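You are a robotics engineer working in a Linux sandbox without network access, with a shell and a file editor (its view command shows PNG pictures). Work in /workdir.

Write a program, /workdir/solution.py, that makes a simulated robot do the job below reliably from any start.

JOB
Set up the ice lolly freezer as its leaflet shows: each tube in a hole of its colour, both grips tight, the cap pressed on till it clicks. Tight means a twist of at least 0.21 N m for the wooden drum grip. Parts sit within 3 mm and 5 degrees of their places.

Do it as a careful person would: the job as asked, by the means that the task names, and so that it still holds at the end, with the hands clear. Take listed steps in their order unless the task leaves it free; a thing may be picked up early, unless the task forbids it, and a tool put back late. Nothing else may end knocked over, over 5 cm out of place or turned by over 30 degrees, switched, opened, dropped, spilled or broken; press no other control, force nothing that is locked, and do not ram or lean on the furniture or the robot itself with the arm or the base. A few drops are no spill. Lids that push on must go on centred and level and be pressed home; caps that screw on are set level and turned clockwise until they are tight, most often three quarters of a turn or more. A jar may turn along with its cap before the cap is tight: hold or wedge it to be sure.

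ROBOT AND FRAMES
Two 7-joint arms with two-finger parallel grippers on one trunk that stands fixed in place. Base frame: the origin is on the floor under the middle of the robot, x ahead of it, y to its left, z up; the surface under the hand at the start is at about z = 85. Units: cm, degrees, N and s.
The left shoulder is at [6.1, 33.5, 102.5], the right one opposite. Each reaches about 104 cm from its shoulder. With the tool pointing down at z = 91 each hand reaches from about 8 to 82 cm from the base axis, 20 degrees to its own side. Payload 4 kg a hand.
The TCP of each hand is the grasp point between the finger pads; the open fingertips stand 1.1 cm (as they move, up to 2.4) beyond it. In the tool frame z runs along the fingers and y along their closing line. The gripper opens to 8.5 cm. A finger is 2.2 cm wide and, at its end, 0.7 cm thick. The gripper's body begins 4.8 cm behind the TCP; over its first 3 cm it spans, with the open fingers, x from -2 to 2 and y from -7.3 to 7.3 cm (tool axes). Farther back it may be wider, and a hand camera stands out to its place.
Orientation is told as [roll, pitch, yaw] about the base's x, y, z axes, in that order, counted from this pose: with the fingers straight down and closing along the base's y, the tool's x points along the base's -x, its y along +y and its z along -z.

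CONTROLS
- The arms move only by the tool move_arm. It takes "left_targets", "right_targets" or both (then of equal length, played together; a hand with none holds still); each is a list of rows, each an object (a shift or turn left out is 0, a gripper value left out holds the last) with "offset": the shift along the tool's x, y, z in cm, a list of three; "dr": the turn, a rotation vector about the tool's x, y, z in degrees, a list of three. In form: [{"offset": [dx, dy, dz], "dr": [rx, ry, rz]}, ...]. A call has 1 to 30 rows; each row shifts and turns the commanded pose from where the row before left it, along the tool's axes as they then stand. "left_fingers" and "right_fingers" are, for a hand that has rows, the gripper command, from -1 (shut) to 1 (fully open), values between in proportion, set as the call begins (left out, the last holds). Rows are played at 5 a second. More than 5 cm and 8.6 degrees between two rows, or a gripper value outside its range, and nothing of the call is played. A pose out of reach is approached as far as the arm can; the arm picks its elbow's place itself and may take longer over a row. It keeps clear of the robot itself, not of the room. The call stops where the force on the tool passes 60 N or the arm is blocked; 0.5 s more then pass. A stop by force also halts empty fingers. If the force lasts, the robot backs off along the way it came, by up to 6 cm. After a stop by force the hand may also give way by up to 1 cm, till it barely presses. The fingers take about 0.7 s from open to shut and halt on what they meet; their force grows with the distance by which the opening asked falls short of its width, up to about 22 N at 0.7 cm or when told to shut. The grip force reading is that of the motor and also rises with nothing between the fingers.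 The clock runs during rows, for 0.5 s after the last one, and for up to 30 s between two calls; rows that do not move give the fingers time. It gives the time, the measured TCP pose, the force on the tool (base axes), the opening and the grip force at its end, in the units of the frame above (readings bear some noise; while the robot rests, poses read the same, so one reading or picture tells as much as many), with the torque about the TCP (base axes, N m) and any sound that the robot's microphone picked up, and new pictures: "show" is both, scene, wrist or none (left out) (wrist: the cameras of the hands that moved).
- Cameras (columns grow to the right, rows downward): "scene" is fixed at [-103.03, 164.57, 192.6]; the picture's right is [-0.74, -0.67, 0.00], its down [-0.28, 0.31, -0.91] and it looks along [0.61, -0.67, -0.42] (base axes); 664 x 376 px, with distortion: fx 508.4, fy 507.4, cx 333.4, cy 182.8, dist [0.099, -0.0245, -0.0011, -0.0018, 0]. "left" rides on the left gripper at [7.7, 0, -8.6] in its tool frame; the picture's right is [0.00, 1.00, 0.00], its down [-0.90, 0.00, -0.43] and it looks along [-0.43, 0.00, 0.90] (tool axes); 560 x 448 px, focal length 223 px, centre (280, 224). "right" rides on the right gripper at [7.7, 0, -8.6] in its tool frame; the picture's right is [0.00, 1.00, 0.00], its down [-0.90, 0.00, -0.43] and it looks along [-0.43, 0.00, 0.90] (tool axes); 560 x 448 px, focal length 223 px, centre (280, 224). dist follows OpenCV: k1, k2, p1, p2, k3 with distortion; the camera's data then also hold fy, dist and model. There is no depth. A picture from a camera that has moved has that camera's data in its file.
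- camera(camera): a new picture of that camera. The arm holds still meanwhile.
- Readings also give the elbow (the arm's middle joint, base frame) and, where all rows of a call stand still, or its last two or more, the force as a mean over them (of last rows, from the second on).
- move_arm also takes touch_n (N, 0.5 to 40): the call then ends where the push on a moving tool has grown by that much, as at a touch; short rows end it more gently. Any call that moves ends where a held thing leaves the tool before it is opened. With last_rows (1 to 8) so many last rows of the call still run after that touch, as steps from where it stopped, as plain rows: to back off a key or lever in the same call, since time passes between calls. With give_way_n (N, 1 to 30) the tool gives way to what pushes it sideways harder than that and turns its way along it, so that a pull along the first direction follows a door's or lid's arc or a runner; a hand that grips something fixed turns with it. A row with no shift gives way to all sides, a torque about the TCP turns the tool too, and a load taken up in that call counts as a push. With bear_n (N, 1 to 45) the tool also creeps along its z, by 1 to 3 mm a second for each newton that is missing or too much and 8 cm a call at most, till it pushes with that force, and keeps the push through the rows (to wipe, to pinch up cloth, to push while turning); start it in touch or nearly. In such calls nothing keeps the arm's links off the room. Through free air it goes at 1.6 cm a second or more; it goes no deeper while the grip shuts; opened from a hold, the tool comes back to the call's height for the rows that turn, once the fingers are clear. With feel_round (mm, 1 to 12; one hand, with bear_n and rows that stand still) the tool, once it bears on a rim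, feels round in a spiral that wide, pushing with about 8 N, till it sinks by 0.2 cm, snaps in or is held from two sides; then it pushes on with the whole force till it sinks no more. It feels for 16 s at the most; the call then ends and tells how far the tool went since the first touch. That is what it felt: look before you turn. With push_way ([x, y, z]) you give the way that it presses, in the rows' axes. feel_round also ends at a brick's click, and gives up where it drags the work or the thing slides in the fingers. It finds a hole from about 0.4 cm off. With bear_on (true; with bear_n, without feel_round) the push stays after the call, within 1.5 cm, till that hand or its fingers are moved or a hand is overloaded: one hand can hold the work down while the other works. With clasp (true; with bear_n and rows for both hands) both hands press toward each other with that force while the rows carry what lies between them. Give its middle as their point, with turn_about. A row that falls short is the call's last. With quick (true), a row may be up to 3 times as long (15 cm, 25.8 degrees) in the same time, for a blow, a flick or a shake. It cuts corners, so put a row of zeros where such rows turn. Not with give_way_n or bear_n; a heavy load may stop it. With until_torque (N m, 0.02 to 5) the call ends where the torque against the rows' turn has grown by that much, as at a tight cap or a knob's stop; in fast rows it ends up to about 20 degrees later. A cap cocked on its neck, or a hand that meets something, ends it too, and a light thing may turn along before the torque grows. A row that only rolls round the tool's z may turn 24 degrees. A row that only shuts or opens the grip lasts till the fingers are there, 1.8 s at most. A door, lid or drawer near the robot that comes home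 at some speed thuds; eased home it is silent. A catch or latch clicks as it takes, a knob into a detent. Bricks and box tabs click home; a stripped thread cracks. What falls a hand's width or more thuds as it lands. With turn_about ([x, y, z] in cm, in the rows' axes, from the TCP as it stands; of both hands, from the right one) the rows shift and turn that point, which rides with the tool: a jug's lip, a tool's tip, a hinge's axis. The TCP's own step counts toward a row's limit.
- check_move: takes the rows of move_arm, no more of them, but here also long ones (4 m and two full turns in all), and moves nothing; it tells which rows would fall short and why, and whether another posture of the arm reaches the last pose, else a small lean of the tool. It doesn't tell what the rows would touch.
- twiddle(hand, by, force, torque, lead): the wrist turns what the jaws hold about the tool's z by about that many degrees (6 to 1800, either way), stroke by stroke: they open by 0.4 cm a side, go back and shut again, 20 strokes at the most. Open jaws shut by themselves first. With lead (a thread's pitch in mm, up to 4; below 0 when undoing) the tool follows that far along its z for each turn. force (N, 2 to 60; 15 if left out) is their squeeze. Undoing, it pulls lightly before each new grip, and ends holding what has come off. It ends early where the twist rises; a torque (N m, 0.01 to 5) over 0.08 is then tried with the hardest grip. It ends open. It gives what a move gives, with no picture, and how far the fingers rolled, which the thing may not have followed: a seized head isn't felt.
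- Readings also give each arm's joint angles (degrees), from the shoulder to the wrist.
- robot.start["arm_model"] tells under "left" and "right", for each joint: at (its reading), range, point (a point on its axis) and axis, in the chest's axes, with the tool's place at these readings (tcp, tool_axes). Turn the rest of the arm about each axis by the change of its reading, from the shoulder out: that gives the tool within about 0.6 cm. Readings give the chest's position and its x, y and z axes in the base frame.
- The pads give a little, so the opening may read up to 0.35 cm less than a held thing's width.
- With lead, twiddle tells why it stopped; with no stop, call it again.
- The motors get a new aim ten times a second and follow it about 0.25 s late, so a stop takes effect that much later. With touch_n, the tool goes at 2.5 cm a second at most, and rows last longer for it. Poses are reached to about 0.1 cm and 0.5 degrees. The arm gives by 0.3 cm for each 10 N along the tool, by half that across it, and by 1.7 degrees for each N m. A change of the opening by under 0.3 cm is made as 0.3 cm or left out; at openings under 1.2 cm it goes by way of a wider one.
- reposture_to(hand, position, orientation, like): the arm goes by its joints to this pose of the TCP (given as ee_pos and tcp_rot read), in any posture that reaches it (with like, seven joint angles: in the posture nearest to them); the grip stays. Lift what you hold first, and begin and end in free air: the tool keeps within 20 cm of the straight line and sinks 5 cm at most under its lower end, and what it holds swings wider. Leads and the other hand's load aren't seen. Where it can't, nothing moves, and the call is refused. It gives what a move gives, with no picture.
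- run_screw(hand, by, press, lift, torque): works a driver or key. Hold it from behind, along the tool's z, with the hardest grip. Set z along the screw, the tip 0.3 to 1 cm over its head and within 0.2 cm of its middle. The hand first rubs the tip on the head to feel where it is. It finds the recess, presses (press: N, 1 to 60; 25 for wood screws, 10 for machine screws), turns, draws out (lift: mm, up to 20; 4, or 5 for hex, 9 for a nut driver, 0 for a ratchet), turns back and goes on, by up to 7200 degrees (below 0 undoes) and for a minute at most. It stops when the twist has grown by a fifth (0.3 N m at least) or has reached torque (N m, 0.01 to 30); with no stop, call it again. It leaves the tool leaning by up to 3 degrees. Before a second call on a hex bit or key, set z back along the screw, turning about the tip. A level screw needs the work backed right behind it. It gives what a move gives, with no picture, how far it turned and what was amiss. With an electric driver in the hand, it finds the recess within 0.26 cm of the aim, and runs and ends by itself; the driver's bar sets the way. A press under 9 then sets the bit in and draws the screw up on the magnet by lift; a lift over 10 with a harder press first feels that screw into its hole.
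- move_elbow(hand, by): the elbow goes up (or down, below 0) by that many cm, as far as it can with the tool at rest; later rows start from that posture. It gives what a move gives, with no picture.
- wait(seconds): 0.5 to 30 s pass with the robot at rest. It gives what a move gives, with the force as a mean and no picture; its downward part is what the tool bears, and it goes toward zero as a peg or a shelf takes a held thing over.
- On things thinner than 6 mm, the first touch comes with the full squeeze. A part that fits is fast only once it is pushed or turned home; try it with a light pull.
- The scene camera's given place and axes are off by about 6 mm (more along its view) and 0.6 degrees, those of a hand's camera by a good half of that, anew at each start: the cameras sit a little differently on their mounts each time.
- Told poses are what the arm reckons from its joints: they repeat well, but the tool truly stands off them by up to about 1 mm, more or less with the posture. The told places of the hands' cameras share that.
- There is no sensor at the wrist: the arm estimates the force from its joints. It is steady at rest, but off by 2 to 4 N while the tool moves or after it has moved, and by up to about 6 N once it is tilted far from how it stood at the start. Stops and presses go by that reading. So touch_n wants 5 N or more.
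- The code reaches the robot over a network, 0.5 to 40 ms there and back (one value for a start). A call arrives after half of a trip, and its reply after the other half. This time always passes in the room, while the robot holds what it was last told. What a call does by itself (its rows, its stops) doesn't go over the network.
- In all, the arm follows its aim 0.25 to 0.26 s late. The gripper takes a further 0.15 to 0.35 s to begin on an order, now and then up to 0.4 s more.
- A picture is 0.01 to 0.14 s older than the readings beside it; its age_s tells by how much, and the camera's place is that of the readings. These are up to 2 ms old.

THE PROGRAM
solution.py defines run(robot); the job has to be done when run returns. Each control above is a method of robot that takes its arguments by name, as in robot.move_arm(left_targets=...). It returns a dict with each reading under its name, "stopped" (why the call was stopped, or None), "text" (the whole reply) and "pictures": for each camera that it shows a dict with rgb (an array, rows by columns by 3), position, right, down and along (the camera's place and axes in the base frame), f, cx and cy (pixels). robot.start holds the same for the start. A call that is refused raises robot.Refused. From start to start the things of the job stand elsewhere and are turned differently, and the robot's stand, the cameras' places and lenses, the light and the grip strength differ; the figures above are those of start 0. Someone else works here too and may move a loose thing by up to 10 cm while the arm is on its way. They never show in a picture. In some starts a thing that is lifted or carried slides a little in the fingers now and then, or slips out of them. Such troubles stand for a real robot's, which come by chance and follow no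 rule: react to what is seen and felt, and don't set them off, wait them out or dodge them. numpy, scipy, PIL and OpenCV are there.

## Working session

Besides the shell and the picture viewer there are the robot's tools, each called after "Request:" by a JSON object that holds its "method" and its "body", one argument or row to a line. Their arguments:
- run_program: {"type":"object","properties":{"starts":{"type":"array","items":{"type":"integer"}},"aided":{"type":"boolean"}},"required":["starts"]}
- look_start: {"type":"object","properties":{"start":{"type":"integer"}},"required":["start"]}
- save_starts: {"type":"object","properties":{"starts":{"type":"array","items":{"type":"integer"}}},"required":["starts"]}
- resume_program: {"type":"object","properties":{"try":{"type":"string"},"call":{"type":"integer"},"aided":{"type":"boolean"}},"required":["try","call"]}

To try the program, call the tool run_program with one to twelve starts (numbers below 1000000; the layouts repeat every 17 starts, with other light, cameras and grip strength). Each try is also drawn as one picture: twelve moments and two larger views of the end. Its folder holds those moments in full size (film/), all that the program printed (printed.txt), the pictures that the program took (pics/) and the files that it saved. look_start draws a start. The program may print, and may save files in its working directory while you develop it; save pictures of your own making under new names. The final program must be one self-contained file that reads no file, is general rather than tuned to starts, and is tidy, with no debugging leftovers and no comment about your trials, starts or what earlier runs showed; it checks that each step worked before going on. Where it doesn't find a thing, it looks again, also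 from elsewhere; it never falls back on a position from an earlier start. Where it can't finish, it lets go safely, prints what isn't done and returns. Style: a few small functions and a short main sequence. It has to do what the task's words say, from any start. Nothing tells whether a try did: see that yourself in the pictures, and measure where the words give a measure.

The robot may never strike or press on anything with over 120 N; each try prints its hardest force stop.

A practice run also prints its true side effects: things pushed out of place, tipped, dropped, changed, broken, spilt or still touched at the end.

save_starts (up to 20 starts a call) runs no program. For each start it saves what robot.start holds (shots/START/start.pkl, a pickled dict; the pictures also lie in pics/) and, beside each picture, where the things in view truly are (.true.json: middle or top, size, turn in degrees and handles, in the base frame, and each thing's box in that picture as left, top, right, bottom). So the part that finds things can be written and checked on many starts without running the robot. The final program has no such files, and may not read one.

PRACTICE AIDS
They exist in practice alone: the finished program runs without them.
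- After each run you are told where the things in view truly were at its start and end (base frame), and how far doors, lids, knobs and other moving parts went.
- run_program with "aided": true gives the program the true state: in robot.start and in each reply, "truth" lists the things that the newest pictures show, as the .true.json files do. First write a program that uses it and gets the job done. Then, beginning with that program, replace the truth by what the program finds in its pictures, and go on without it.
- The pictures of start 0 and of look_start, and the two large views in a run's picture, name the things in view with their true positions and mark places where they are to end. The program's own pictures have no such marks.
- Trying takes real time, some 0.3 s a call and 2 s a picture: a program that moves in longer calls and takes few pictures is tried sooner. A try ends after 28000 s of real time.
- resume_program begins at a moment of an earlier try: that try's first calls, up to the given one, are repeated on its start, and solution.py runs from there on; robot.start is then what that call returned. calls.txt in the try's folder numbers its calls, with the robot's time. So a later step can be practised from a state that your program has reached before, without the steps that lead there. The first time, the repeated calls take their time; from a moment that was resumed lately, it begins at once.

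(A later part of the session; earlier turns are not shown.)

```bash
cd /workdir; cat src/d_arm.py
```

```text
# ------------------------------------------------------------------ the arms

CAMERA = np.array([7.7, 0, -8.6])         # in the tool's axes
UPPER_ARM, FOREARM, WRIST = 42.1, 31.4, 31
DETOURS = ((0, 0), (4, 0), (8, 0), (11, 0), (4, 7), (8, 7), (11, 7), (14, 7),
           (8, 14), (14, 14), (20, 22))   # up, and in toward the shoulder


def finger_tips(opening):
    """How far the fingertips stand beyond the TCP."""
    return np.interp(opening, (3, 5, 7, 8.5), (2.4, 2.15, 1.7, 1.1))


def hand_balls(opening):
    """Balls (x, y, z, radius) that fill the gripper, its camera and the wrist, in the tool's axes."""
    tips, half = finger_tips(opening), opening / 2
    side = [(x, half + 0.35, tips - 0.35, 0.36) for x in (-0.75, 0, 0.75)]
    side += [(x, half + 0.6, tips - back, 0.62) for x in (-0.5, 0.5) for back in (1.2, 2.1, 3)]
    side += [(x, y, z, r) for x in (-0.45, 0.45) for y, z, r in (
        (half + 1.8, tips - 4.8, 1.2), (0.6 * half + 3.1, -4.8, 1.5), (0.3 * half + 4.5, -7.5, 1.55))]
    side += [(0, 1.8, -7, 2.1), (8.2, 1, -10.3, 1.8)]
    middle = [(5, 0, -12.5, 2), (0, 0, -12, 3.9), (0, 0, -20, 6), (0, 0, -29, 5.5)]
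    return np.vstack([side, np.multiply(side, (1, -1, 1, 1)), middle])


def skin(thing):
    """Balls of no size all over a thing."""
    out = heading(np.arange(0, 360, 30))
    points = [(x, y, z) + np.sign(out.round(3)) * (long, wide, 0) + radius * out
              for x, y, low, high, long, wide, radius in thing.kind.blocks for z in np.r_[low:high:2.5, high]]
    return np.pad(apply(thing.pose, np.vstack(points)), ((0, 0), (0, 1)))


def gaps(tools, balls, things):
    """For each block of the things and each tool pose, the gap to the balls that ride with the tool."""
    result = []
    for thing in things:
        x, y, z = np.moveaxis(apply(inverse(thing.pose) @ tools, balls[:, :3]), -1, 0)
        for x0, y0, low, high, long, wide, radius in thing.kind.blocks:
            aside = np.hypot((abs(x - x0) - long).clip(0), (abs(y - y0) - wide).clip(0)) - radius
            above = np.maximum(low - z, z - high)
            gap = np.hypot(aside.clip(0), above.clip(0)) + np.maximum(aside, above).clip(max=0)
            result.append((gap - balls[:, 3]).min(-1))
    return np.array(result)


def crowding(tools, balls, things):
    """A cost that grows as the hand comes near things, without end where it would touch one."""
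    gap = gaps(tools, balls, things)
    return np.where(gap > 0.2, np.exp(-gap.clip(0) / 0.45), np.inf).sum(0)


def angle_about(axis, a, b):
    return np.degrees(np.arctan2(dot(np.cross(a, b), axis), dot(a, b)))


class Arm:
    """One arm: where it is, what it holds, and its moves."""

    def __init__(self, robot, side, things):
        self.robot, self.side, self.things = robot, side, things
        self.sign = 1 if side == 'left' else -1
        self.shoulder = np.array([6.1, 33.5 * self.sign, 102.5])
        self.home = frame((35, 56 * self.sign, 120), -UP, X)
        self.mount = np.eye(4)
        self.held = None          # a Thing whose pose is in the tool's axes
        self.by_waist = False
        self.other, self.found = None, []
        self.read(robot.start)
        self.aim, self.opening = self.pose, self.width

    def read(self, reply):
        self.reply = reply
        axes = Rotation.from_euler('xyz', reply[self.side + '_tcp_rot'], degrees=True).as_matrix() @ DOWN
        self.pose = pose(reply[self.side + '_ee_pos'], axes)
        self.joints = np.array(reply[self.side + '_joint angles'])
        self.width = reply[self.side + '_gripper_width']

    def call(self, control, **arguments):
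        """Run a control; tell why it stopped early, if it did."""
        self.read(getattr(self.robot, control)(**arguments))
        if self.reply['stopped']:
            self.aim = self.pose
        if self.held and self.width < self.opening - 0.8:
            name, self.held, self.opening = self.held.kind.name, None, self.width
            raise Trouble(f'the {name} has left the fingers')
        return self.reply['stopped']

    def rows(self, rows, **options):
        return self.call('move_arm', **{self.side + '_targets': rows}, **options)

    def fingers(self, opening):
        self.rows([{}], **{self.side + '_fingers': float(np.clip(opening / 4.25 - 1, -1, 1))})
        self.opening = self.width

    def picture(self):
        self.rows([{}])
        self.aim = self.pose
        return Picture(self.robot.camera(camera=self.side)['pictures'][self.side], self.mount, self.width)

    def posture(self, tools):
        """The joint angles that reach tool poses with the elbow up, without the third, which is 0 then."""
        z = tools[..., :3, 2]
        span = tools[..., :3, 3] - WRIST * z - self.shoulder
        distance, hinge = norm(span, keepdims=True), unit(np.cross(UP, span))
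        cosine = ((UPPER_ARM ** 2 + distance ** 2 - FOREARM ** 2) / (2 * UPPER_ARM * distance)).clip(-1, 1)
        upper = cosine * unit(span) + np.sqrt(1 - cosine ** 2) * np.cross(unit(span), hinge)
        fore = unit(span - UPPER_ARM * upper)
        bend = unit(np.cross(fore, z))
        return np.stack([angle_about(UP, Y, hinge), angle_about(hinge, UP, upper), angle_about(hinge, upper, fore),
                         angle_about(fore, hinge, bend), angle_about(bend, fore, z),
                         angle_about(z, -bend, tools[..., :3, 1])], -1)

    def tool_at(self, postures):
        result = pose(self.shoulder)
        for axis, angle, length in zip((UP, Y, Y, UP, Y, UP), postures.T, (0, UPPER_ARM, FOREARM, 0, WRIST, 0)):
            result = result @ turn(axis, angle) @ pose(length * UP)
        return result @ turn(UP, 180)

    def strain(self, tools):
        """A cost that grows near the joints' limits, without end beyond them."""
        joints = self.posture(tools)
        room = np.minimum(joints - (-120, -100, 24, -150, 12, -168), (120, 100, 140, 150, 113, 168) - joints)
        return np.where(room > 0, 0.3 * np.exp(-room.clip(0) / 8), np.inf).sum(-1)

    def obstacles(self, parked=False):
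        """All that the hand has to keep clear of, the other arm's hand and shoulder included."""
        other = self.other
        hand = Kind('hand', extras=[(x, y, z - r, z + r, 0, 0, r) for x, y, z, r in hand_balls(other.opening)])
        return self.things + [Thing(hand, other.home if parked else other.pose), Thing(SHOULDER, pose(other.shoulder))]

    def route(self, goal):
        """Postures to go by, so that hand and load keep clear, the more so the farther they are from the ends."""
        balls = np.vstack([hand_balls(self.opening)] + ([skin(self.held)] if self.held else []))
        ends, obstacles = np.array([self.aim, goal]), self.obstacles() + ([self.other.load] if self.other.held else [])
        at_ends = gaps(ends, balls, obstacles)[:, None] - 0.25
        inward = unit((self.shoulder - ends[:, :3, 3]) * (1, 1, 0))
        start = self.posture(self.aim)
        start[-1] += 360 * round((self.sign * self.joints[-1] - start[-1]) / 360)
        least, best = np.inf, None
        for rise, pull in DETOURS:
            first, last = pose(rise * UP + pull * inward) @ ends
            for stops in ([last, goal], [first, goal], [first, last, goal]) if rise else ([goal],):
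                if np.isfinite(self.strain(np.array(stops))).all():
                    chain = np.vstack([start, self.posture(np.array(stops))])
                    path = self.tool_at(np.linspace(chain[:-1], chain[1:], 40).reshape(-1, 6))
                    gap, far = gaps(path, balls, obstacles), norm(path[:, None, :3, 3] - ends[:, :3, 3])
                    needed, wanted = ((at_ends + growth * far).min(-1).clip(max=most)
                                      for growth, most in ((0.02, 0.8), (0.2, 3)))
                    lack = (wanted - gap).max()
                    if lack < least - 0.1 and (gap > needed).all() and path[:, 2, 3].min() > ends[:, 2, 3].min() - 3:
                        least, best = lack, chain
                    if least < 0.1:
                        return best
        if best is None:
            raise Trouble('there is no clear way for the hand')
        return best

    def follow(self, path, touch=None):
        """Play tool poses as rows; tell whether a touch ended it."""
        rows = [{'offset': shift.tolist(), 'dr': spin.tolist()}
                for shift, spin in zip(*strides(np.concatenate([[self.aim], path])))]
        for first in range(0, len(rows), 30):
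            if stopped := self.rows(rows[first:first + 30], **({'touch_n': touch} if touch else {})):
                if touch:
                    return True
                raise Trouble(f'the arm was stopped: {stopped}')
        self.aim = path[-1]
        if norm((self.pose - self.aim)[:3, 3]) > (1.5 if touch else 0.8):
            self.aim = self.pose
            raise Trouble('the hand fell short')
        return False

    def fly(self, goal):
        """Go through free air to a tool pose, the joints turning evenly."""
        if abs(self.joints[2]) > 20:
            self.call('move_elbow', hand=self.side, by=25)
        chain = self.route(goal)
        for start, end in zip(chain, chain[1:]):
            shifts, spins = strides(self.tool_at(np.linspace(start, end, 21)))
            count = int(20 * max(norm(shifts).max() / 4, norm(spins).max() / 7.5)) + 1
            self.follow(self.tool_at(np.linspace(start, end, count + 1)[1:]))

    def slide(self, goal, step=2.0, touch=None):
        """Go straight to a tool pose, step cm a row; tell whether a touch ended it."""
        (shift,), (spin,) = strides(np.array([self.aim, goal]))
        shares = np.linspace(0, 1, int(max(norm(shift) / step, norm(spin) / 4)) + 2)[1:]
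        return self.follow(self.aim @ pose(np.outer(shares, shift)) @ turn(spin, shares), touch)

    def shift(self, offset, step=2.0, touch=None):
        return self.slide(pose(offset) @ self.aim, step, touch)

    @property
    def load(self):
        """The held thing, in the base frame."""
        return replace(self.held, pose=self.pose @ self.held.pose)

    @property
    def parked(self):
        return norm((self.pose - self.home)[:3, 3]) < 1

    def park(self):
        if not self.parked:
            self.fly(self.home)

    def look(self, target, distance, lean=(0, 0, 0), facing=0):
        """A picture of a point from above, with the camera on the hand's side given by facing if it can be."""
        self.other.park()
        tilts, turns = np.mgrid[0:55:5, -180:180:15].reshape(2, -1)
        z = unit(np.tan(np.radians(tilts))[:, None] * unit((target - self.shoulder) * (1, 1, 0)) + lean - UP)
        tools = frame(target - distance * z, z, heading(facing + turns)) @ pose(-CAMERA)
        cost = 0.03 * tilts + 0.01 * abs(turns) + self.strain(tools)
        cost += crowding(tools, hand_balls(self.opening) + (0, 0, 0, 1.5), self.obstacles())
        if np.isinf(cost.min()):
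            raise Trouble('a place cannot be looked at')
        self.fly(tools[cost.argmin()])
        return self.picture()
```

```bash
cd /workdir; cat src/e_handling.py
```

```text
# ------------------------------------------------------------------ taking and placing

FINGER = 1.1              # half a finger's width
SLACK = 1.1               # the fingers open this much wider than what they take or let go of
HOVER = 12.5              # the hand comes down on a loose thing, and lifts it, by this much
HANDOVER = np.array([38, 0, 118])


@dataclass
class Seat:
    """Where a kind belongs: its pose in the axes of a base, and how far it is sunk into that."""
    kind: Kind
    base: Thing
    place: np.ndarray
    depth: float

    @property
    def pose(self):
        return self.base.pose @ self.place

    @property
    def hover(self):
        """How high over the seat the thing is clear of the base."""
        return max(self.depth, -self.place[2, 3]) + 3


@dataclass
class Grasp:
    hold: np.ndarray          # the thing's pose in the tool's axes
    width: float
    cost: float = 0
    by_waist: bool = False    # held so, it cannot be put in; the other hand has to take it over


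def grasps(kind, lying):
    """The ways to take a kind: by its head, the hand leaning more or less, or by its waist if it lies."""
    def hold(height, lean, depth, width):
        return pose((0, 0, finger_tips(width) - depth)) @ turn(Y, 180 - lean) @ pose(-height * UP)

    def deepest(height, lean, dip=0):
        """How far the fingertips may pass the axis of the lying thing and keep off the floor."""
        cos, sin, _ = abs(heading(lean))
        return (Thing(kind, resting(kind, 0, True)).point(height)[2] - 0.3 - dip - FINGER * cos) / sin

    def by_head(tips, lean, cost):
        cos, sin, _ = abs(heading(lean))
        depth, width = min(FINGER, deepest(tips, lean)) if lying else 0.5, 2 * kind.radius(tips + 0.5)
        return Grasp(hold(tips + depth * cos + FINGER * sin, lean, depth, width), width, cost)

    def by_waist(height, lean, roll, cost):
        width = 2 * kind.radius(height)
        depth = min(1.5, deepest(height, lean, (width + SLACK + 0.7) / 2 * abs(heading(roll)[1])))
        return Grasp(hold(height, lean, depth, width) @ turn(UP, roll), width, cost if depth > 0.25 else np.inf, True)

    if kind is PLATE:
        level = by_head(kind.tips[0], 0, 0)
        return [replace(level, hold=level.hold @ turn(UP, spin)) for spin in range(0, 180, 15)]
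    if not lying:
        return [by_head(tips, lean, 0.03 * abs(lean) + 0.3 * rank)
                for rank, tips in enumerate(kind.tips) for lean in (0, 10, -10, 20, -20, 30, -30)]
    leans = (90, -90, 105, -105, -75, 120, -120, 135, -135)
    return ([by_waist(height, lean, roll, 0.02 * abs(abs(lean) - 90) + 0.06 * abs(roll) + 0.25 * rank)
             for (rank, height), lean, roll in product(enumerate(kind.waists), leans, (0, 15, -15))]
            + [by_head(kind.tips[0], lean, 0.04 * abs(lean)) for lean in (45, -45, 60, -60)])


def way_off(thing, tools):
    """The direction in which the hand comes to a thing and leaves: along its own axis, unless the thing stands."""
    return UP + 0 * tools[..., :3, 2] if thing.pose[2, 2] > 0.95 else -tools[..., :3, 2]


def best_turn(arm, thing, grasp, distance, obstacles, view=None):
    """The cost of the best tool pose round a thing, coming from a distance, and that pose's turn.

    The camera should be on the side toward view, where that point is given.
    """
    on_floor = thing.lying and not arm.other.held
    spins = np.arange(0, 360, 180 if thing.kind is PLATE or on_floor else 15)
    tools = thing.pose @ turn(UP, spins) @ inverse(grasp.hold)
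    path = pose(np.multiply.outer((0, 0.12, 0.25, 0.45, 0.7, 1), distance * way_off(thing, tools))) @ tools
    side = -0.01 * X if view is None else 0.02 * (view - thing.middle) * (1, 1, 0)
    cost = arm.strain(path).max(0) + norm(side) - tools[:, :3, 0] @ side
    balls = hand_balls(grasp.width + SLACK)
    if on_floor:
        cost += np.where(gaps(path[2:], skin(Thing(thing.kind, grasp.hold)), obstacles).min((0, 1)) > 0, 0, np.inf)
    free = np.isfinite(cost)
    if free.any():
        cost[free] += crowding(path[:, free], balls, obstacles).max(0)
    return cost.min(), turn(UP, spins[cost.argmin()])


def seat_turn(arm, seat, grasp):
    return best_turn(arm, Thing(seat.kind, seat.pose), grasp, seat.hover, arm.things, seat.base.middle)


def plan(arms, things, seat):
    """The best arm, thing, grasp and turn to take one of the things so that it can reach the seat, if any."""
    best, choice = np.inf, None
    for arm, lying in product(arms, {thing.lying and not arms[0].other.held for thing in things}):
        handed_on = lying and min(grasp.cost + seat_turn(arm.other, seat, grasp)[0] for grasp in grasps(seat.kind, False))
        for grasp in grasps(seat.kind, lying):
            onward = handed_on + 2 * (arm.side == 'left') if grasp.by_waist else seat_turn(arm, seat, grasp)[0]
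            onward += grasp.cost + 0.15 * arm.parked
            for thing in things:
                if (thing.lying == lying or arm.other.held) and onward < best:
                    obstacles = [other for other in arm.obstacles(parked=not arm.other.held) if other is not thing]
                    cost, spin = best_turn(arm, thing, grasp, HOVER, obstacles)
                    if onward + cost < best:
                        best, choice = onward + cost, (arm, thing, grasp, spin)
    return choice


@contextmanager
def retreat(arm, way, tool):
    """After trouble among things, the hand draws back along a way, as far as a tool pose."""
    try:
        yield
    except Trouble:
        arm.shift((tool - arm.aim)[:3, 3] @ way * way)
        raise


def take(arm, thing, grasp, spin):
    """Come up to the thing, finding it anew at two stops, shut the fingers on it, and lift it if it is loose."""
    def tool(distance):
        there = thing.pose @ spin @ inverse(grasp.hold)
        return pose(distance * way_off(thing, there)) @ there

    loose, tilt = thing in arm.things, 0.01 * (thing.pose[2, 2] < 0.999)
    spread = (1, 1, 0.1, tilt, tilt, 0.2) if loose else (0.15, 0.15, 0.15, 0.02, 0.02, 0.02)
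    arm.fly(tool(HOVER))
    arm.fingers(grasp.width + SLACK)
    pictures = []
    with retreat(arm, way_off(thing, arm.aim), arm.aim):
        for distance in (4, 0):
            pictures.append(arm.picture())
            seen = fit(thing, pictures, spread)
            if support(seen, pictures[-1:]) < LIKELY:
                thing.score = 0
                raise Trouble(f'the {thing.kind.name} is not where it was')
            thing.pose = seen.pose
            if arm.slide(tool(distance), *((2.0, None) if distance else (0.5, 8))):
                raise Trouble(f'the fingers met something on the way to the {thing.kind.name}')
        arm.fingers(0)
        if abs(arm.width - grasp.width) > 0.4:
            arm.fingers(grasp.width + SLACK)
            raise Trouble(f'the fingers did not shut on the {thing.kind.name}')
        arm.held, arm.by_waist = Thing(thing.kind, inverse(arm.pose) @ thing.pose @ spin), grasp.by_waist
        arm.held.pose[1, 3] = 0
        if loose:
            arm.things.remove(thing)
            arm.slide(tool(HOVER))


def check_hold(arm, picture):
    """Find how the held thing sits in the fingers now: it may have slid or swung between the pads."""
    def slid(sag, swing):
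        pads = pose((0, 0, finger_tips(arm.opening) - FINGER))
        moved = pose(-sag * UP) @ arm.pose @ pads @ turn(Y, swing) @ inverse(pads) @ arm.held.pose
        return replace(arm.held, pose=moved)

    def best_of(sags, swings, count):
        starts = sorted((slid(*pair) for pair in product(sags, swings)), key=lambda start: -support(start, [picture], 0.15))
        return max((fit(start, [picture], (0.15, 0.02, 0.3, 0.003, 0.03, 0.03), arm.pose[:3, :3], (0.15, 0.1, 0, 0))
                    for start in starts[:count]), key=lambda thing: thing.score)

    best = best_of([0], [0], 1)
    for margin, swings in ((0.06, (0, 4, -4, 9, -9)), (0.12, range(-60, 61, 4))):
        other = best_of((0, 0.4, 0.8, 1.2, 1.7), swings, 3)
        if other.score > max(best.score + margin, LIKELY):
            best = other
    if best.score > LIKELY:
        arm.held.pose = inverse(arm.pose) @ best.pose


def let_go(arm, way):
    arm.held = None
    arm.fingers(arm.opening + SLACK)
    arm.shift(way)


def hand_over(giver, seat):
    """The other hand takes by its head what the giver holds by its waist."""
    taker, axis = giver.other, giver.held.pose[:3, 2]
    rise = 90 - np.degrees(np.arccos(-axis[2])) / 2
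    head = heading(rise) @ np.array([-giver.sign * Y, UP, X])
    shown = frame(HANDOVER, head, X) @ pose(-seat.kind.length / 2 * UP)
    tools = shown @ turn(UP, np.array([0, 180])) @ turn(UP, 90) @ inverse(giver.held.pose)
    giver.fly(tools[tools[:, 2, 2].argmin()])
    check_hold(giver, giver.picture())
    if not (choice := plan([taker], [giver.load], seat)):
        raise Trouble(f'the other hand cannot take the {seat.kind.name} over')
    take(*choice)
    away = -giver.pose[:3, 2]
    let_go(giver, 9 * unit(away - (away @ head) * head))
    giver.park()
    return taker


def lower(arm, goal, depth):
    """Sink the held thing gently to the tool's goal; tell how far short of it a touch stopped it."""
    for height, step in ((depth + 0.5, 0.5), (max(depth - 1, 0.6), 0.15), (0.6, 0.5), (-0.15, 0.1)):
        drop = (arm.aim - goal)[2, 3] - height
        if drop > 0.05 and arm.shift(-drop * UP, step, touch=6):
            break
    return (arm.pose - goal)[2, 3]


def close_up(plate, picture, in_front=()):
    """The plate as a close picture has it, going by the rings that are in view."""
    def in_view(points):
        ray = np.pad(np.linspace(picture.eye, points.mean(0), 40), ((0, 0), (0, 1)))
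        return picture.shows(points).mean() > 0.5 and (gaps(np.eye(4), ray, in_front) > 0.3).all()

    rings = tuple(line for line in PLATE.lines if in_view(apply(plate.pose, line[0])))
    if len(rings) < 2:
        return plate
    seen = fit(replace(plate, kind=replace(PLATE, lines=rings)), [picture], (0.5, 0.5, 0.03, 0, 0, 0.02))
    if seen.score < LIKELY:
        raise Trouble('the plate is not where it was')
    return replace(seen, kind=PLATE)


def insert(arm, seat):
    """Bring the held thing over its seat, look at both again, sink it in and let go.

    Gives the seat as it was seen, and two pictures of it from the way out.
    """
    arm.other.park()
    for _ in range(3):
        cost, spin = seat_turn(arm, seat, Grasp(arm.held.pose, arm.opening))
        if np.isinf(cost):
            raise Trouble(f'the hand cannot bring the {seat.kind.name} to its place')
        arm.fly(pose(seat.hover * UP) @ seat.pose @ spin @ inverse(arm.held.pose))
        picture = arm.picture()
        check_hold(arm, picture)
        if norm((arm.load.pose - seat.pose @ spin)[:3, 2]) < 0.1:
            break
    if seat.base.kind is PLATE:
        seat = replace(seat, base=close_up(seat.base, picture, [arm.load]))
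    goal = seat.pose @ spin @ inverse(arm.held.pose)
    with retreat(arm, UP, pose(seat.hover * UP) @ goal):
        arm.slide(pose((seat.hover - 2.5) * UP) @ goal, 1)
        if lower(arm, goal, seat.depth) > 0.45:
            arm.rows([{}] * 2, bear_n=7, feel_round=4, push_way=(-UP @ arm.pose[:3, :3]).tolist())
            arm.aim = arm.pose
            if lower(arm, goal, seat.depth) > 0.45:
                raise Trouble(f'the {seat.kind.name} does not go in')
    let_go(arm, 4 * UP)
    pictures = [arm.picture()]
    arm.slide(pose(max(seat.hover, 7) * UP) @ goal)
    return seat, pictures + [arm.picture()]
```

```bash
cd /workdir; cat src/f_job.py; cat hooks.py; cat build.sh; cat ed.py
```

```text
# ------------------------------------------------------------------ the job

LOOSE = {GRIP: 2, BASKET: 1, CAP: 1, CUP: 1, **dict.fromkeys(TUBES, 4)}


class Bench:
    """The two arms and all that is known to stand in their reach."""

    def __init__(self, robot):
        self.things, self.placed = [Thing(TABLE, np.eye(4), 1)], []
        self.left, self.right = self.arms = [Arm(robot, side, self.things) for side in ('left', 'right')]
        self.left.other, self.right.other = self.right, self.left
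        self.faults = (Trouble, robot.Refused)
        self.surveys = 0
        self.taken = None         # the thing last picked up, as it stood or lay

    @property
    def carrier(self):
        return next((arm for arm in self.arms if arm.held), None)

    def loose(self, kind):
        """The things of a kind that are still to be placed; of more than there can be, the surest."""
        things = [thing for thing in self.things if thing.kind is kind and thing not in self.placed and thing.score]
        left = LOOSE.get(kind, 1) - sum(thing.kind is kind for thing in self.placed)
        return sorted(things, key=lambda thing: -thing.score)[:left]

    def the(self, kind):
        for thing in self.things:
            if thing.kind is kind:
                return thing
        raise Trouble(f'the {kind.name} was not found')


def settle(thing, rack):
    """Set a loose thing down on the table, or on the rack's board where that is under it."""
    points = skin(thing)[:, :3]
    x, y, _, _, long, wide, _ = BOARD
    over = (abs(apply(inverse(rack.pose), points)[:, :2] - (x, y)) < (long - 0.5, wide - 0.5)).all(1)
    thing.pose[2, 3] += (np.where(over, BOARD_TOP, TABLE_TOP) - points[:, 2]).max()


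def track_freezer(bench, pictures, area):
    """If the freezer has been moved, move all that is on it likewise."""
    plate = bench.the(PLATE)
    for seen in find([PLATE], pictures, area, 2, [plate.pose[2, 3] - PLATE.lift])[:1]:
        seen.pose[2, 3] = plate.pose[2, 3]
        move = max(seen.pose @ turn(UP, (0, 180)) @ inverse(plate.pose), key=np.trace)
        if norm(seen.middle - plate.middle) > 0.3 or abs(move[0, 1]) > 0.02:
            for thing in bench.placed:
                thing.pose = move @ thing.pose


def survey(bench, arm):
    """Look over an arm's half of the table, each time from a little elsewhere, and list what is there."""
    bench.surveys += 1
    rows, half = ((10, 34, 58), (24, 78)) if arm is bench.left else ((10, -14, -38), (-55, 24))
    spots = [(32, y) for y in rows] + [(52, y) for y in rows[::-1]]
    arm.fingers(8.5)
    pictures = [arm.look((x, y, TABLE_TOP) + 3 * heading(137 * bench.surveys), 39) for x, y in spots]
    found = find(LOOSE, pictures, [(10, half[0]), (68, half[1])])
    area = (15, min(rows) - 15), (65, max(rows) + 15)
    if arm is bench.left and bench.placed:
        track_freezer(bench, pictures, area)
    else:
        for kind in (DRUM, PLATE) if arm is bench.left else (RACK,):
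            found += find([kind], pictures, area, 2, [BOARD_TOP])[:1]
    for thing in found:
        if thing.kind is RACK and thing.pose[0, 0] < 0:
            thing.pose = thing.pose @ turn(UP, 180)
    bench.things[:] = [thing for thing in bench.things
                       if thing in bench.placed or thing.score and thing not in arm.found] + found
    arm.found = found
    for thing, rack in product(found, bench.things):
        if thing.kind in LOOSE and rack.kind is RACK:
            rack.pose[2, 3] = BOARD_TOP + RACK.lift
            settle(thing, rack)


def calibrate(arm, plate):
    """Find how the arm's camera truly sits, from views of the plate's rings from all round."""
    out = angle_about(UP, X, plate.middle - arm.shoulder)
    pictures, seen = [], plate
    for facing, lean, distance in ((0, None, 30), (55, 150, 24), (110, 90, 26), (110, -90, 24),
                                   (-55, -150, 26), (-110, -90, 26), (-110, 90, 24)):
        lean = 0 * UP if lean is None else 0.4 * heading(out + lean)
        pictures.append(arm.look(plate.middle, distance, lean, out + facing))
        seen = fit(seen, pictures, STANDING + (0.3, 0.3, 0.4, 0.006, 0.006, 0.006), reaches=(0.7, 0.5, 0.3, 0.2, 0.1, 0, 0))
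    if min(support(seen, [picture]) for picture in pictures) < SURE:
        arm.mount[:] = np.eye(4)
        raise Trouble('the views of the plate do not agree')
    return seen


def measure_drum(bench):
    drum = bench.the(DRUM)
    drum.pose[2, 3] = BOARD_TOP + DRUM.lift
    out = angle_about(UP, X, drum.middle - bench.left.shoulder)
    pictures = [bench.left.look(drum.middle, 27, facing=out + facing) for facing in (0, 90, 180, -90)]
    seen = fit(drum, pictures, (1, 1, 0.03, 0, 0, 0.1), reaches=(0.7, 0.5, 0.3, 0.2, 0.1, 0, 0))
    if seen.score < 1.5 * SURE:
        raise Trouble('the drum is not where it was')
    drum.pose = seen.pose
    return drum


def sight(bench, kind, place, distance):
    """Look straight down at a feature near a place in the plate's axes: how well it shows, and where."""
    plate = bench.the(PLATE)
    target = (plate.pose @ pose(place))[:3, 3]
    picture = bench.left.look(target, distance, facing=angle_about(UP, X, target - plate.middle + 1e-3 * X))
    base = close_up(plate, picture)
    seen = fit(Thing(kind, base.pose @ pose(place)), [picture], (0.1, 0.1, 0, 0, 0, 0), reaches=(0.1, 0.1, 0, 0))
    return seen.score, (inverse(base.pose) @ seen.pose)[:3, 3] if seen.score > SURE else place


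def apart(place, things):
    return min((norm((place - thing.middle)[:2]) for thing in things), default=np.inf)


def free_holes(bench, kind):
    seats = [Seat(kind, bench.the(RACK), pose(hole - RACK.lift * UP), RACK.lift) for hole in RACK_HOLES]
    return [seat for seat in seats if apart(seat.pose[:3, 3], bench.things[1:]) > 2]


def make_room(bench, things):
    """Stand the tube that is most in the way of the things in a free hole of the rack, farther off."""
    tubes = [thing for kind in TUBES for thing in bench.loose(kind) if thing not in things and not thing.lying]
    for tube in sorted(tubes, key=lambda tube: apart(tube.middle, things))[:1]:
        for seat in sorted(free_holes(bench, tube.kind), key=lambda seat: -apart(seat.pose[:3, 3], things))[:1]:
            if apart(tube.middle, things) < min(11, apart(seat.pose[:3, 3], things) - 2):
                insert(in_hand(bench, [tube], seat), seat)
                tube.pose = seat.pose
                bench.things.append(tube)
                return
    raise Trouble('the next part is not in sight and in reach')


def set_aside(bench):
    """Put the held thing down: a tube in the rack if it can be, anything else where it came from."""
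    arm, taken = bench.carrier, bench.taken
    x, y, _ = taken.middle
    upright = pose((x, y, skin(taken)[:, 2].min() + taken.kind.lift))
    seats = [Seat(taken.kind, Thing(TABLE, taken.pose if arm.by_waist or not taken.lying else upright), np.eye(4), 8)]
    if taken.kind in TUBES and not arm.by_waist:
        seats = free_holes(bench, taken.kind)
    insert(arm, min(seats, key=lambda seat: seat_turn(arm, seat, Grasp(arm.held.pose, arm.opening))[0]))


def in_hand(bench, things, seat):
    """Have one of the things held by its head, unless a hand holds one already; tell which arm has it."""
    if not bench.carrier:
        while not (choice := plan(bench.arms, things, seat)):
            make_room(bench, things)
        arm, bench.taken, *_ = choice
        arm.other.park()
        take(*choice)
    return hand_over(bench.carrier, seat) if bench.carrier.by_waist else bench.carrier


def seated(bench, seat, pictures):
    """Whether the pictures show the seat well filled. What they show there, well or not, is listed."""
    kind, tilt = seat.kind, 0.03 * (seat.kind is PLATE)
    due = Thing(replace(kind, colour=None) if kind.lines else kind, seat.pose, sunk=seat.depth * (seat.place[2, 3] < 0))
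    seen = replace(fit(due, pictures, (0.3, 0.3, 0.3, tilt, tilt, 0.03)), kind=kind)
    bench.things[:] = [thing for thing in bench.things if thing.kind is not kind or apart(due.middle, [thing]) > 1.5]
    if seen.score < (1.25 * SURE if kind.lines else LIKELY):
        return False
    bench.things.append(seen)
    if norm(seen.middle - due.middle) > 0.45 or seen.pose[2, 2] < np.cos(np.radians(1.2)):
        return False
    if kind is not PLATE:
        seen.pose = seat.pose
    bench.placed.append(seen)
    return True


def install(bench, seat):
    """Fill a seat with a loose thing of its kind, first of all one that sits there badly."""
    due, things = Thing(seat.kind, seat.pose), bench.loose(seat.kind)
    things = [thing for thing in things if apart(due.middle, [thing]) < 1.5] or things
    for _ in range(3):
        try:
            if seated(bench, *insert(in_hand(bench, things, seat), seat)):
                return
        except Trouble as trouble:
            print('Trouble:', trouble)
        if not (bench.carrier and bench.carrier.held.kind is seat.kind):
            break
    if not bench.carrier:
        bench.things.append(due)          # it may have landed there all the same
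        if seated(bench, seat, [bench.left.look(due.point(seat.kind.length), 22, facing=a) for a in (0, 120, -120)]):
            return
    raise Trouble(f'the {seat.kind.name} is not in its place')


def first_look(bench):
    if not bench.surveys:
        survey(bench, bench.left)
    plate = bench.the(PLATE)
    plate.pose = calibrate(bench.left, plate).pose


def set_plate(bench):
    drum = measure_drum(bench)
    install(bench, Seat(PLATE, drum, pose(0.4 * UP), 1.8))
    bench.placed.append(drum)


def second_look(bench):
    calibrate(bench.right, bench.the(PLATE))
    survey(bench, bench.right)
    survey(bench, bench.left)


def set_grip(bench, rank):
    plate = bench.the(PLATE)
    _, top = sight(bench, STUD, sorted(STUD_TOPS, key=lambda stud: -plate.pose[1, :3] @ stud)[rank], 16)
    install(bench, Seat(GRIP, plate, pose(top - 0.9 * UP), 0.9))


def tighten(bench):
    """Screw the grip that stands on its stud down till the wrist feels the torque."""
    arm, grip, grasp = bench.left, bench.placed[-1], grasps(GRIP, False)[0]
    arm.other.park()
    tools = grip.pose @ turn(UP, np.arange(0, 360, 15)) @ inverse(grasp.hold)
    tool = tools[abs(arm.posture(tools)[:, -1]).argmin()]
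    arm.fly(pose(7 * UP) @ tool)
    arm.fingers(grasp.width + SLACK)
    with retreat(arm, UP, arm.aim):
        if arm.slide(tool, 0.5, touch=8):
            raise Trouble('the fingers met something on the way to the grip')
    for _ in range(6):
        if stopped := arm.call('twiddle', hand=arm.side, by=900, force=15, torque=0.3, lead=1.25):
            break
    arm.aim, arm.opening = arm.pose, arm.width
    arm.shift(8 * UP)
    if 'torque' not in (stopped or ''):
        raise Trouble('the grip does not come tight')


def set_basket(bench):
    install(bench, Seat(BASKET, bench.the(PLATE), pose(-4.1 * UP), 6.1))


def set_cap(bench):
    _, top = sight(bench, NECK, 3.6 * UP, 16)
    install(bench, Seat(CAP, bench.the(PLATE), pose(top - UP), 1))


def press(bench):
    """Push the cap down with the fingertips till it clicks."""
    arm, cap = bench.left, bench.placed[-1]
    arm.other.park()
    grasp = Grasp(pose((0, 0, finger_tips(1.5))) @ turn(Y, 180) @ pose(-CAP.length * UP), 1.5)
    _, spin = best_turn(arm, cap, grasp, 5, [thing for thing in bench.things if thing.kind not in (CAP, BASKET)])
    tool = cap.pose @ spin @ inverse(grasp.hold)
    arm.fly(pose(5 * UP) @ tool)
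    arm.fingers(1.5)
    arm.slide(pose(0.6 * UP) @ tool)
    for force in (25, 40):
        arm.shift(-2.5 * UP, 0.1, touch=force)
        if heard := 'snap' in arm.reply['text'] or 'click' in arm.reply['text']:
            break
    arm.slide(pose(7 * UP) @ tool)
    if not heard:
        raise Trouble('the cap does not click')


def set_tube(bench, tube, hole):
    install(bench, Seat(tube, bench.the(PLATE), pose(hole - 8.4 * UP), 8.4))


def set_cup(bench):
    _, top = max((sight(bench, HOLDER, top, 26) for top in HOLDER_TOPS), key=lambda seen: seen[0])
    install(bench, Seat(CUP, bench.the(PLATE), pose(top - 2.25 * UP), 2.25))


STEPS = [('finding the plate', first_look), ('the plate', set_plate), ('finding the small parts', second_look),
         ('the far grip', set_grip, 0), ('tightening the far grip', tighten),
         ('the near grip', set_grip, 1), ('tightening the near grip', tighten),
         ('the basket', set_basket), ('the cap', set_cap), ('pressing the cap', press),
         *((f'one {tube.name}', set_tube, tube, hole) for tube in TUBES for hole, colour in HOLES if colour == tube.colour),
         ('the cup', set_cup)]


def persist(bench, step, *arguments):
    """Do a step, and tell whether it worked. After trouble, empty the hands, look round again and have another go."""
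    for attempt in range(6):
        try:
            if bench.carrier:
                set_aside(bench)
            if attempt:
                for arm in bench.arms:
                    survey(bench, arm)
            step(bench, *arguments)
            return True
        except bench.faults as trouble:
            print('Trouble:', trouble)
    return False


def stand_clear(bench):
    """Put down whatever is still held, and take both hands away from the freezer."""
    with suppress(*bench.faults):
        if bench.carrier:
            set_aside(bench)
    for arm in bench.arms:
        with suppress(*bench.faults):
            if arm.held and arm.shift(-30 * UP, 0.4, touch=6):
                let_go(arm, 12 * UP)
            arm.park()


def run(robot):
    bench = Bench(robot)
    steps = list(STEPS)
    while steps and persist(bench, *steps[0][1:]):
        steps.pop(0)
    stand_clear(bench)
    print('Not done: ' + ', '.join(name for name, *_ in steps) if steps else 'The freezer is set up.')


# ================= development hooks (not part of the final program)
import pickle as _pk, time as _tm, traceback as _tb
np.set_printoptions(precision=2, suppress=True, linewidth=200)
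_log = {'pics': [], 'fits': []}; START = {}
_now = [0.0]
def _say(*a): print(f'[{_now[0]:.0f}]', *a, flush=True)
def _d(t): return f"{t.kind.name} {t.middle.round(2)} ax{t.pose[:3,2].round(2)} s{t.score:.2f}"
_call = Arm.call
def _call2(self, control, **kw):
    try:
        return _call(self, control, **kw)
    except self.robot.Refused as e:
        _say('REFUSED', e, {k: np.round(v, 1) for k, v in kw.items() if k in ('position', 'orientation', 'like')}, self.other.pose[:3, 3]); raise
    finally:
        r = self.reply; _now[0] = r['time']
        rows = kw.get(self.side + '_targets', [])
        extra = {k: v for k, v in kw.items() if k in ('touch_n', 'feel_round', 'bear_n', self.side + '_fingers')}
        notes = [l for l in r['text'].split('\n') if l.startswith(('heard', 'stopped', 'fingers rolled', 'strokes')) or 'feel' in l or 'felt' in l or 'short' in l or 'first touch' in l]
        if rows != [{}] or extra:
            _say('   ', self.side[0], control[:6], len(rows), extra or '', self.pose[:3, 3], 'F', np.array(r[self.side + '_contact_force']), 'w', self.width, 'q', self.joints.round().astype(int), *notes)
Arm.call = _call2
_picture = Arm.picture
def _picture2(self):
    p = _picture(self); p.n = len(_log['pics']); p.tool = self.pose
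    _log['pics'].append(dict(side=self.side, told=p.told, opening=p.opening, focus=p.focus, centre=p.centre, tool=self.pose, time=_now[0],
                             png=cv2.imencode('.png', np.clip(p.rgb * 255, 0, 255).astype(np.uint8))[1]))
    return p
Arm.picture = _picture2
_fit = fit; _quiet = [0]
def fit(thing, pictures, spread, *a, **k):
    out = _fit(thing, pictures, spread, *a, **k)
    if not _quiet[0]:
        _log['fits'].append(dict(kind=thing.kind.name, start=thing.pose.copy(), end=out.pose.copy(), pics=[p.n for p in pictures], mount=pictures[0].mount.copy(), score=out.score, sunk=thing.sunk, spread=spread))
        rv = Rotation.from_matrix(out.pose[:3, :3] @ thing.pose[:3, :3].T).as_rotvec(degrees=True)
        _say(f"  fit#{len(_log['fits'])-1}", _d(out), 'moved', out.middle - thing.middle, rv.round(1), 'pics', [p.n for p in pictures])
    return out
def _wrap(name, before=None, after=None, quiet=False):
    f = globals()[name]
    def g(*a, **k):
        if before: _say(name, before(*a, **k))
        t0 = _tm.process_time(); _quiet[0] += quiet
        try: out = f(*a, **k)
        finally: _quiet[0] -= quiet
        if after: _say(name, '->', after(out, *a), f'({_tm.process_time()-t0:.1f}s)')
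        return out
    globals()[name] = g
def _hold(h): return f"lean {np.degrees(np.arctan2(h[0,2],-h[2,2])):.1f} foot {h[:3,3].round(2)}"
_wrap('find', quiet=True)
_wrap('survey', after=lambda o, b, a: a.side + ''.join('\n        ' + _d(t) for t in b.things if t not in b.placed))
_wrap('calibrate', after=lambda o, a, p: f"{a.mount[:3,3]} {Rotation.from_matrix(a.mount[:3,:3]).as_rotvec(degrees=True)} {_d(o)}")
_wrap('plan', after=lambda o, *a: o and f"{o[0].side} {_d(o[1])} {_hold(o[2].hold)} spin {np.degrees(np.arctan2(o[3][1,0],o[3][0,0])):.0f}")
_check = check_hold
def check_hold(arm, picture):
    before = arm.held.pose.copy(); _quiet[0] += 1; t0 = _tm.process_time()
    try: _check(arm, picture)
    finally: _quiet[0] -= 1
    score = support(arm.load, [picture])
    _log['fits'].append(dict(kind=arm.held.kind.name, start=arm.pose @ before, end=arm.load.pose, pics=[picture.n], mount=picture.mount.copy(), score=score, sunk=-np.inf, spread='hold'))
    _say(f"check_hold #{len(_log['fits'])-1}", arm.held.kind.name, _hold(before), '->', _hold(arm.held.pose), f's{score:.2f} ({_tm.process_time()-t0:.1f}s)')
_wrap('lower', after=lambda o, a, g, d: f'short {o:.2f} aside {(a.pose-g)[:2,3]}')
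_wrap('sight', after=lambda o, *a: f'{o[0]:.2f} {o[1]}')
_wrap('install', before=lambda b, s: '======== ' + s.kind.name, after=lambda o, b, s: _d(b.placed[-1]))
_wrap('seated', after=lambda o, *a: o)
_wrap('set_aside', before=lambda b: b.taken.kind.name)
_wrap('make_room', before=lambda b, t: '')
_KINDS = {k.name: k for k in [*LOOSE, DRUM, PLATE, RACK, TABLE]}
_persist = persist; _steps = []; RESUME = None; STOP_AFTER = 999
def _save(b):
    ix = lambda ts: [b.things.index(t) for t in ts if t in b.things]
    return dict(time=_now[0], things=[(t.kind.name, t.pose.copy(), t.score, t.sunk) for t in b.things], placed=ix(b.placed), surveys=b.surveys,
                arms=[(a.mount.copy(), a.aim.copy(), a.opening, ix(a.found)) for a in b.arms])
def persist(bench, step, *a):
    n = len(_steps)
    if RESUME and n < len(RESUME):
        if n == 0:
            c = RESUME[-1]; bench.things[:] = [Thing(_KINDS[k], p, s, u) for k, p, s, u in c['things']]
            bench.placed[:] = [bench.things[i] for i in c['placed']]; bench.surveys = c['surveys']; _now[0] = c['time']
            for arm, (m, aim, o, f) in zip(bench.arms, c['arms']): arm.mount[:] = m; arm.aim, arm.opening, arm.found = aim, o, [bench.things[i] for i in f]
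        _steps.append(RESUME[n])
        return True
    if n >= STOP_AFTER: raise KeyboardInterrupt
    t0 = _now[0]
    out = _persist(bench, step, *a)
    _steps.append(_save(bench))
    _say('STEP', n, step.__name__, out, f'in {_now[0] - t0:.0f}')
    _pk.dump(_steps, open('steps.pkl', 'wb'))
    return out
_run = run
def run(robot):
    if RESUME: robot.start = dict(START, **{k: v for k, v in robot.start.items()})
    try: _run(robot)
    except KeyboardInterrupt: pass
    except Exception: print(_tb.format_exc()[-700:])
    _pk.dump(_log, open('log.pkl', 'wb'))
    print('\n'.join(['.' * 79] * 0) + ' ' * 3000, '\nEND', _now[0])
#!/bin/bash
cd /workdir; cat src/*.py > solution.py; [ "$1" = final ] || cat hooks.py >> solution.py; python -m py_compile solution.py && wc -l solution.py
def sub(f,a,b):
    f='/workdir/'+(f if '.' in f else __import__('glob').glob(f'/workdir/src/{f}_*.py')[0][9:])
    s=open(f).read(); assert s.count(a)==1,(f,a,s.count(a)); open(f,'w').write(s.replace(a,b))
def between(f,a,b,new):
    f='/workdir/'+(f if '.' in f else __import__('glob').glob(f'/workdir/src/{f}_*.py')[0][9:])
    s=open(f).read(); i=s.index(a); j=s.index(b,i+1) if b else len(s); open(f,'w').write(s[:i]+new+s[j:])
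```

```bash
cd /workdir; cat lv.py; echo -----; cat t5.py; echo -----; cat fake.py; echo -----; cat lg.sh sh.sh t6.sh; ls runs | tail -20; df -h /workdir | tail -1
```

```text
"""view fits of a run's log: python lv.py RUN fitno[:picidx] ..."""
from dev import *
import sys
KINDS={k.name:k for k in [*LOOSE,DRUM,PLATE,RACK,STUD,HOLDER,NECK]}
_L={}
def log(run):
    if run not in _L: _L[run]=pickle.load(open(f'/workdir/runs/{run}/log.pkl','rb'))
    return _L[run]
def pic(run,n,mount):
    d=log(run)['pics'][n]; p=Picture.__new__(Picture)
    p.told=d['told']; p.mount=mount; p.opening=d['opening']; p.tool=d['tool']; p.focus=d.get('focus',223.); p.centre=d.get('centre',np.array([280.,224.]))
    p.rgb=cv2.imdecode(d['png'],1).astype(np.float32)/255; p.n=n
    return p
def getfit(run,k):
    f=log(run)['fits'][k]; m=f['mount'].copy()
    return Thing(KINDS[f['kind']],f['start'].copy(),0,f['sunk']),Thing(KINDS[f['kind']],f['end'].copy(),f['score'],f['sunk']),[pic(run,n,m) for n in f['pics']],f['spread']
if __name__=='__main__':
    ims=[];labs=[];z,half,cols=2,80,4
    for a in sys.argv[1:]:
        if '_start' in a: run=a; continue
        if '=' in a: exec(a); continue
        k,*i=map(int,a.split(':')); s,e,P,_=getfit(run,k)
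        for p in ([P[j] for j in i] or P): ims.append(draw(p,[e],z=z,half=half)); labs.append(f'{run[-3:]} #{k} p{p.n} {e.score:.2f}')
    mont(ims,'/workdir/v/a.png',cols=cols,labels=labs)
-----
from lv import *
import time
class A:
    @property
    def load(s): return replace(s.held,pose=s.pose@s.held.pose)
def H(h): return f"{np.degrees(np.arctan2(h[0,2],-h[2,2])):.0f}/{h[2,3]:.1f}"
for run in sys.argv[1:]:
    L=log(run)['fits']; seen=set(); out=[]
    for k,f in enumerate(L):
        if (isinstance(f['spread'],str) or tuple(f['spread'])[:2]==(0.15,0.02)) and f['pics'][0] not in seen:
            seen.add(f['pics'][0]); s,e,P,_=getfit(run,k); p=P[0]
            a=A(); a.pose=p.tool; a.opening=p.opening; a.held=Thing(s.kind,inverse(p.tool)@s.pose); b=a.held.pose.copy()
            t0=time.time(); check_hold(a,p); d=norm((a.held.pose-b)[:3,3])
            out.append(f"#{k}{s.kind.name[:3]} {support(a.load,P):.2f}"+(f" [{H(b)}>{H(a.held.pose)}]" if d>0.3 else ''))
    print(run,*out,f'{time.time()-t0:.1f}s',sep=', ')
-----
"""dry run of the planning: no pictures, no physics"""
import glob,pickle,sys,time,numpy as np,cv2,traceback
cv2.setNumThreads(1)
np.set_printoptions(precision=1,suppress=True,linewidth=200)
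exec(compile(''.join(open(f).read() for f in sorted(glob.glob('/workdir/src/*.py'))),'solution','exec'))
V='-v' in sys.argv
class Robot:
    class Refused(Exception): pass
    def __init__(s,n):
        s.start=pickle.load(open(f'shots/{n}/start.pkl','rb')); s.r=dict(s.start); s.r['stopped']=None; s.r['text']='snap'; s.n=0; s.travel=0
    def P(s,side):
        return pose(s.r[side+'_ee_pos'],Rotation.from_euler('xyz',s.r[side+'_tcp_rot'],degrees=True).as_matrix()@DOWN)
    def set(s,side,T):
        s.r[side+'_ee_pos']=T[:3,3].copy(); s.r[side+'_tcp_rot']=Rotation.from_matrix(T[:3,:3]@DOWN).as_euler('xyz',degrees=True)
        q=ARMS[side].posture(T); g=ARMS[side].sign; s.r[side+'_joint angles']=np.array([-g*q[0],q[1],0,q[2],g*q[3],q[4],g*q[5]])
        e=abs(ARMS[side].tool_at(q)-T).max(); s.n+=1
        if e>0.01: print('   FK off',side,round(e,1),T[:3,3],q)
    def move_arm(s,**k):
        side='left' if 'left_targets' in k else 'right'; T=s.P(side)
        s.travel+=len(k[side+'_targets'])/5+0.5
        assert all(norm(np.array(r.get('offset',(0,0,0))))<5 and norm(np.array(r.get('dr',(0,0,0))))<8.6 for r in k[side+'_targets'])
        for r in k[side+'_targets']: T=T@nudge(np.r_[r.get('offset',(0,0,0)),np.radians(r.get('dr',(0,0,0)))])
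        s.set(side,T)
        if side+'_fingers' in k:
            w=(k[side+'_fingers']+1)*4.25; s.r[side+'_gripper_width']=w if w>0.1 else s.r[side+'_gripper_width']-SLACK
        return dict(s.r)
    def reposture_to(s,hand,position,orientation,like):
        s.set(hand,pose(position,Rotation.from_euler('xyz',orientation,degrees=True).as_matrix()@DOWN))
        if 0: print('      hop',hand,np.array(position),np.array(like).round())
        return dict(s.r)
    def move_elbow(s,**k): return dict(s.r)
    def twiddle(s,**k): return dict(s.r,stopped='torque')
ARMS={}
_init=Arm.__init__
def init(s,robot,side,things): _init(s,robot,side,things); ARMS[side]=s
Arm.__init__=init
Arm.picture=lambda s: s.side
def fit(t,*a,**k): return replace(t,score=0.6)
def support(*a): return 0.6
def check_hold(*a): pass
KINDS={k.name:k for k in [*LOOSE,DRUM,PLATE,RACK]}
def find(kinds,pics,area,*a):
    F=[Thing(KINDS[k],p.copy(),s) for k,p,s in FOUND[pics[0]=='left'] if KINDS[k] in kinds]
    if N==3 and BASKET in kinds and pics[0]=='left': F.append(Thing(BASKET,frame(np.array([33.26,66.23,87.22])-3.85*unit(np.array([.49,.87,.11])),[.49,.87,.11],-UP),.5))
    F=[t for i,t in enumerate(F) if not any(overlap(t,o) for o in F[:i])]
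    return [t for t in F if (t.middle[:2]>area[0]).all() and (t.middle[:2]<area[1]).all() and not any(t.pose[:2,3].round(3).tolist()==g for g in GONE)]
def _hold(h): return f"{np.degrees(np.arctan2(h[0,2],-h[2,2])):.0f}"
_take=take
def take(arm,thing,grasp,spin):
    GONE.append(thing.pose[:2,3].round(3).tolist())
    c=best_turn(arm,thing,grasp,HOVER,[o for o in arm.obstacles() if o is not thing])[0]
    if V or thing.lying or arm.other.held or c>0.5 or abs(grasp.hold[2,2])<0.9: OUT.append(f"{arm.side[0]}:{thing.kind.name[:3]}{'~' if thing.lying else ''}{_hold(grasp.hold)}/{c:.1f}")
    else: OUT.append(arm.side[0])
    return _take(arm,thing,grasp,spin)
_insert=insert
def insert(arm,seat):
    c=seat_turn(arm,seat,Grasp(arm.held.pose,arm.opening))[0]; OUT[-1]+=(f'>{c:.1f}' if c>1.2 else '')+'(RACK)'*(seat.base.kind is RACK)
    return _insert(arm,seat)
_route=Arm.route; LACK=[]
def route(self,goal):
    balls = np.vstack([hand_balls(self.opening)] + ([skin(self.held)] if self.held else []))
    ends, obstacles = np.array([self.pose, goal]), self.obstacles()
    names=[t.kind.name for t in obstacles for b in t.kind.blocks]
    try: chain=_route(self,goal)
    except Trouble:
        g=gaps(ends, balls, obstacles)
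        print('route',self.side,self.pose[:3,3],self.joints.round(),goal[:3,3],self.posture(goal).round(),g.min(0),[names[i] for i in g.argmin(0)]); raise
    path = self.tool_at(np.linspace(chain[:-1], chain[1:], 40).reshape(-1, 6)); g=gaps(path,balls,obstacles)
    far=norm(path[:, None, :3, 3] - ends[:, :3, 3]).min(1)
    if (far>8).any():
        m=g[:,far>8]; LACK.append(m.min())
        if m.min()<1.5: OUT.append(f'[{m.min():.1f} {names[m.min(1).argmin()]}]')
    return chain
Arm.route=route
_plan=plan
def plan(arms,things,seat):
    c=_plan(arms,things,seat)
    if not c and V:
        for arm,thing in product(arms,things):
            ob=[o for o in arm.obstacles() if o is not thing]; names=[t.kind.name for t in ob for b in t.kind.blocks]; R=[]
            for grasp in grasps(seat.kind,thing.lying):
                tools = thing.pose @ turn(UP, np.arange(0, 360, 180 if thing.lying else 15)) @ inverse(grasp.hold)
                path = pose(np.multiply.outer((0, 0.12, 0.25, 0.45, 0.7, 1), HOVER * way_off(thing, tools))) @ tools
                g=gaps(path,hand_balls(grasp.width+SLACK),ob).min(1); st=arm.strain(path).max(0); k=(g.min(0)-100*np.isinf(st)).argmax()
                R.append((g[:,k].min()-100*np.isinf(st[k]),f"{arm.side} {thing.middle} {thing.pose[:3,2]} {_hold(grasp.hold)} strain {st[k]:.1f} {arm.posture(tools[k]).round()} gap {g[:,k].min():.2f} {names[g[:,k].argmin()]}"))
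            for r in sorted(R)[::-1][:2]: print(r[1])
    return c
def persist(bench,step,*a): step(bench,*a); return True
def close_up(p,*a): return p
def track_freezer(*a): pass
for N in [int(a) for a in sys.argv[1:] if a[0]!='-']:
    FOUND=pickle.load(open(f'sv/f{N}.pkl','rb')); GONE=[]; OUT=[]; t0=time.process_time(); r=Robot(N)
    try: run(r)
    except Exception as e: OUT.append('FAIL '+repr(e)+' '+' '.join(f.name for f in traceback.extract_tb(e.__traceback__)[1:])); 
    print(N,' '.join(OUT),f'cpu {time.process_time()-t0:.0f} calls {r.n} travel {r.travel:.0f}',flush=True)
-----
#!/bin/bash
# lg.sh RUN [pattern]: the main lines of a run's log
grep -v '^ *$' /workdir/runs/$1/printed.txt | grep -E "${2:-Trouble|REFUSED|STEP|Error|feel|left the|END}" | cut -c1-${W:-200}
#!/bin/bash
# sh.sh RUN pattern before after [nth]
grep -v '^ *$' /workdir/runs/$1/printed.txt > /tmp/p.txt; N=$(grep -n -E "$2" /tmp/p.txt | sed -n "${5:-1}p" | cut -d: -f1)
sed -n "$((N-$3)),$((N+$4))p" /tmp/p.txt | sed -E "s/ F \[[^]]*\]//; s/stopped in row [0-9]+ \(.* hand\): the force.*/STOP/; s/ +/ /g" | cut -c1-${W:-165}; echo
export OMP_NUM_THREADS=1; (python t6.py 018_start43 018_start35 018_start36 018_start38 > o1 & python t6.py 018_start41 018_start44 017_start37 017_start39 > o2; wait); cat o1 o2
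014_start32
014_start33
015_start0
015_start1
015_start4
016_start0
016_start1
016_start4
016_start9
017_start34
017_start37
017_start39
018_start35
018_start36
018_start38
018_start40
018_start41
018_start42
018_start43
018_start44
/dev/vda        252G  4.0G   78G   5% /
```

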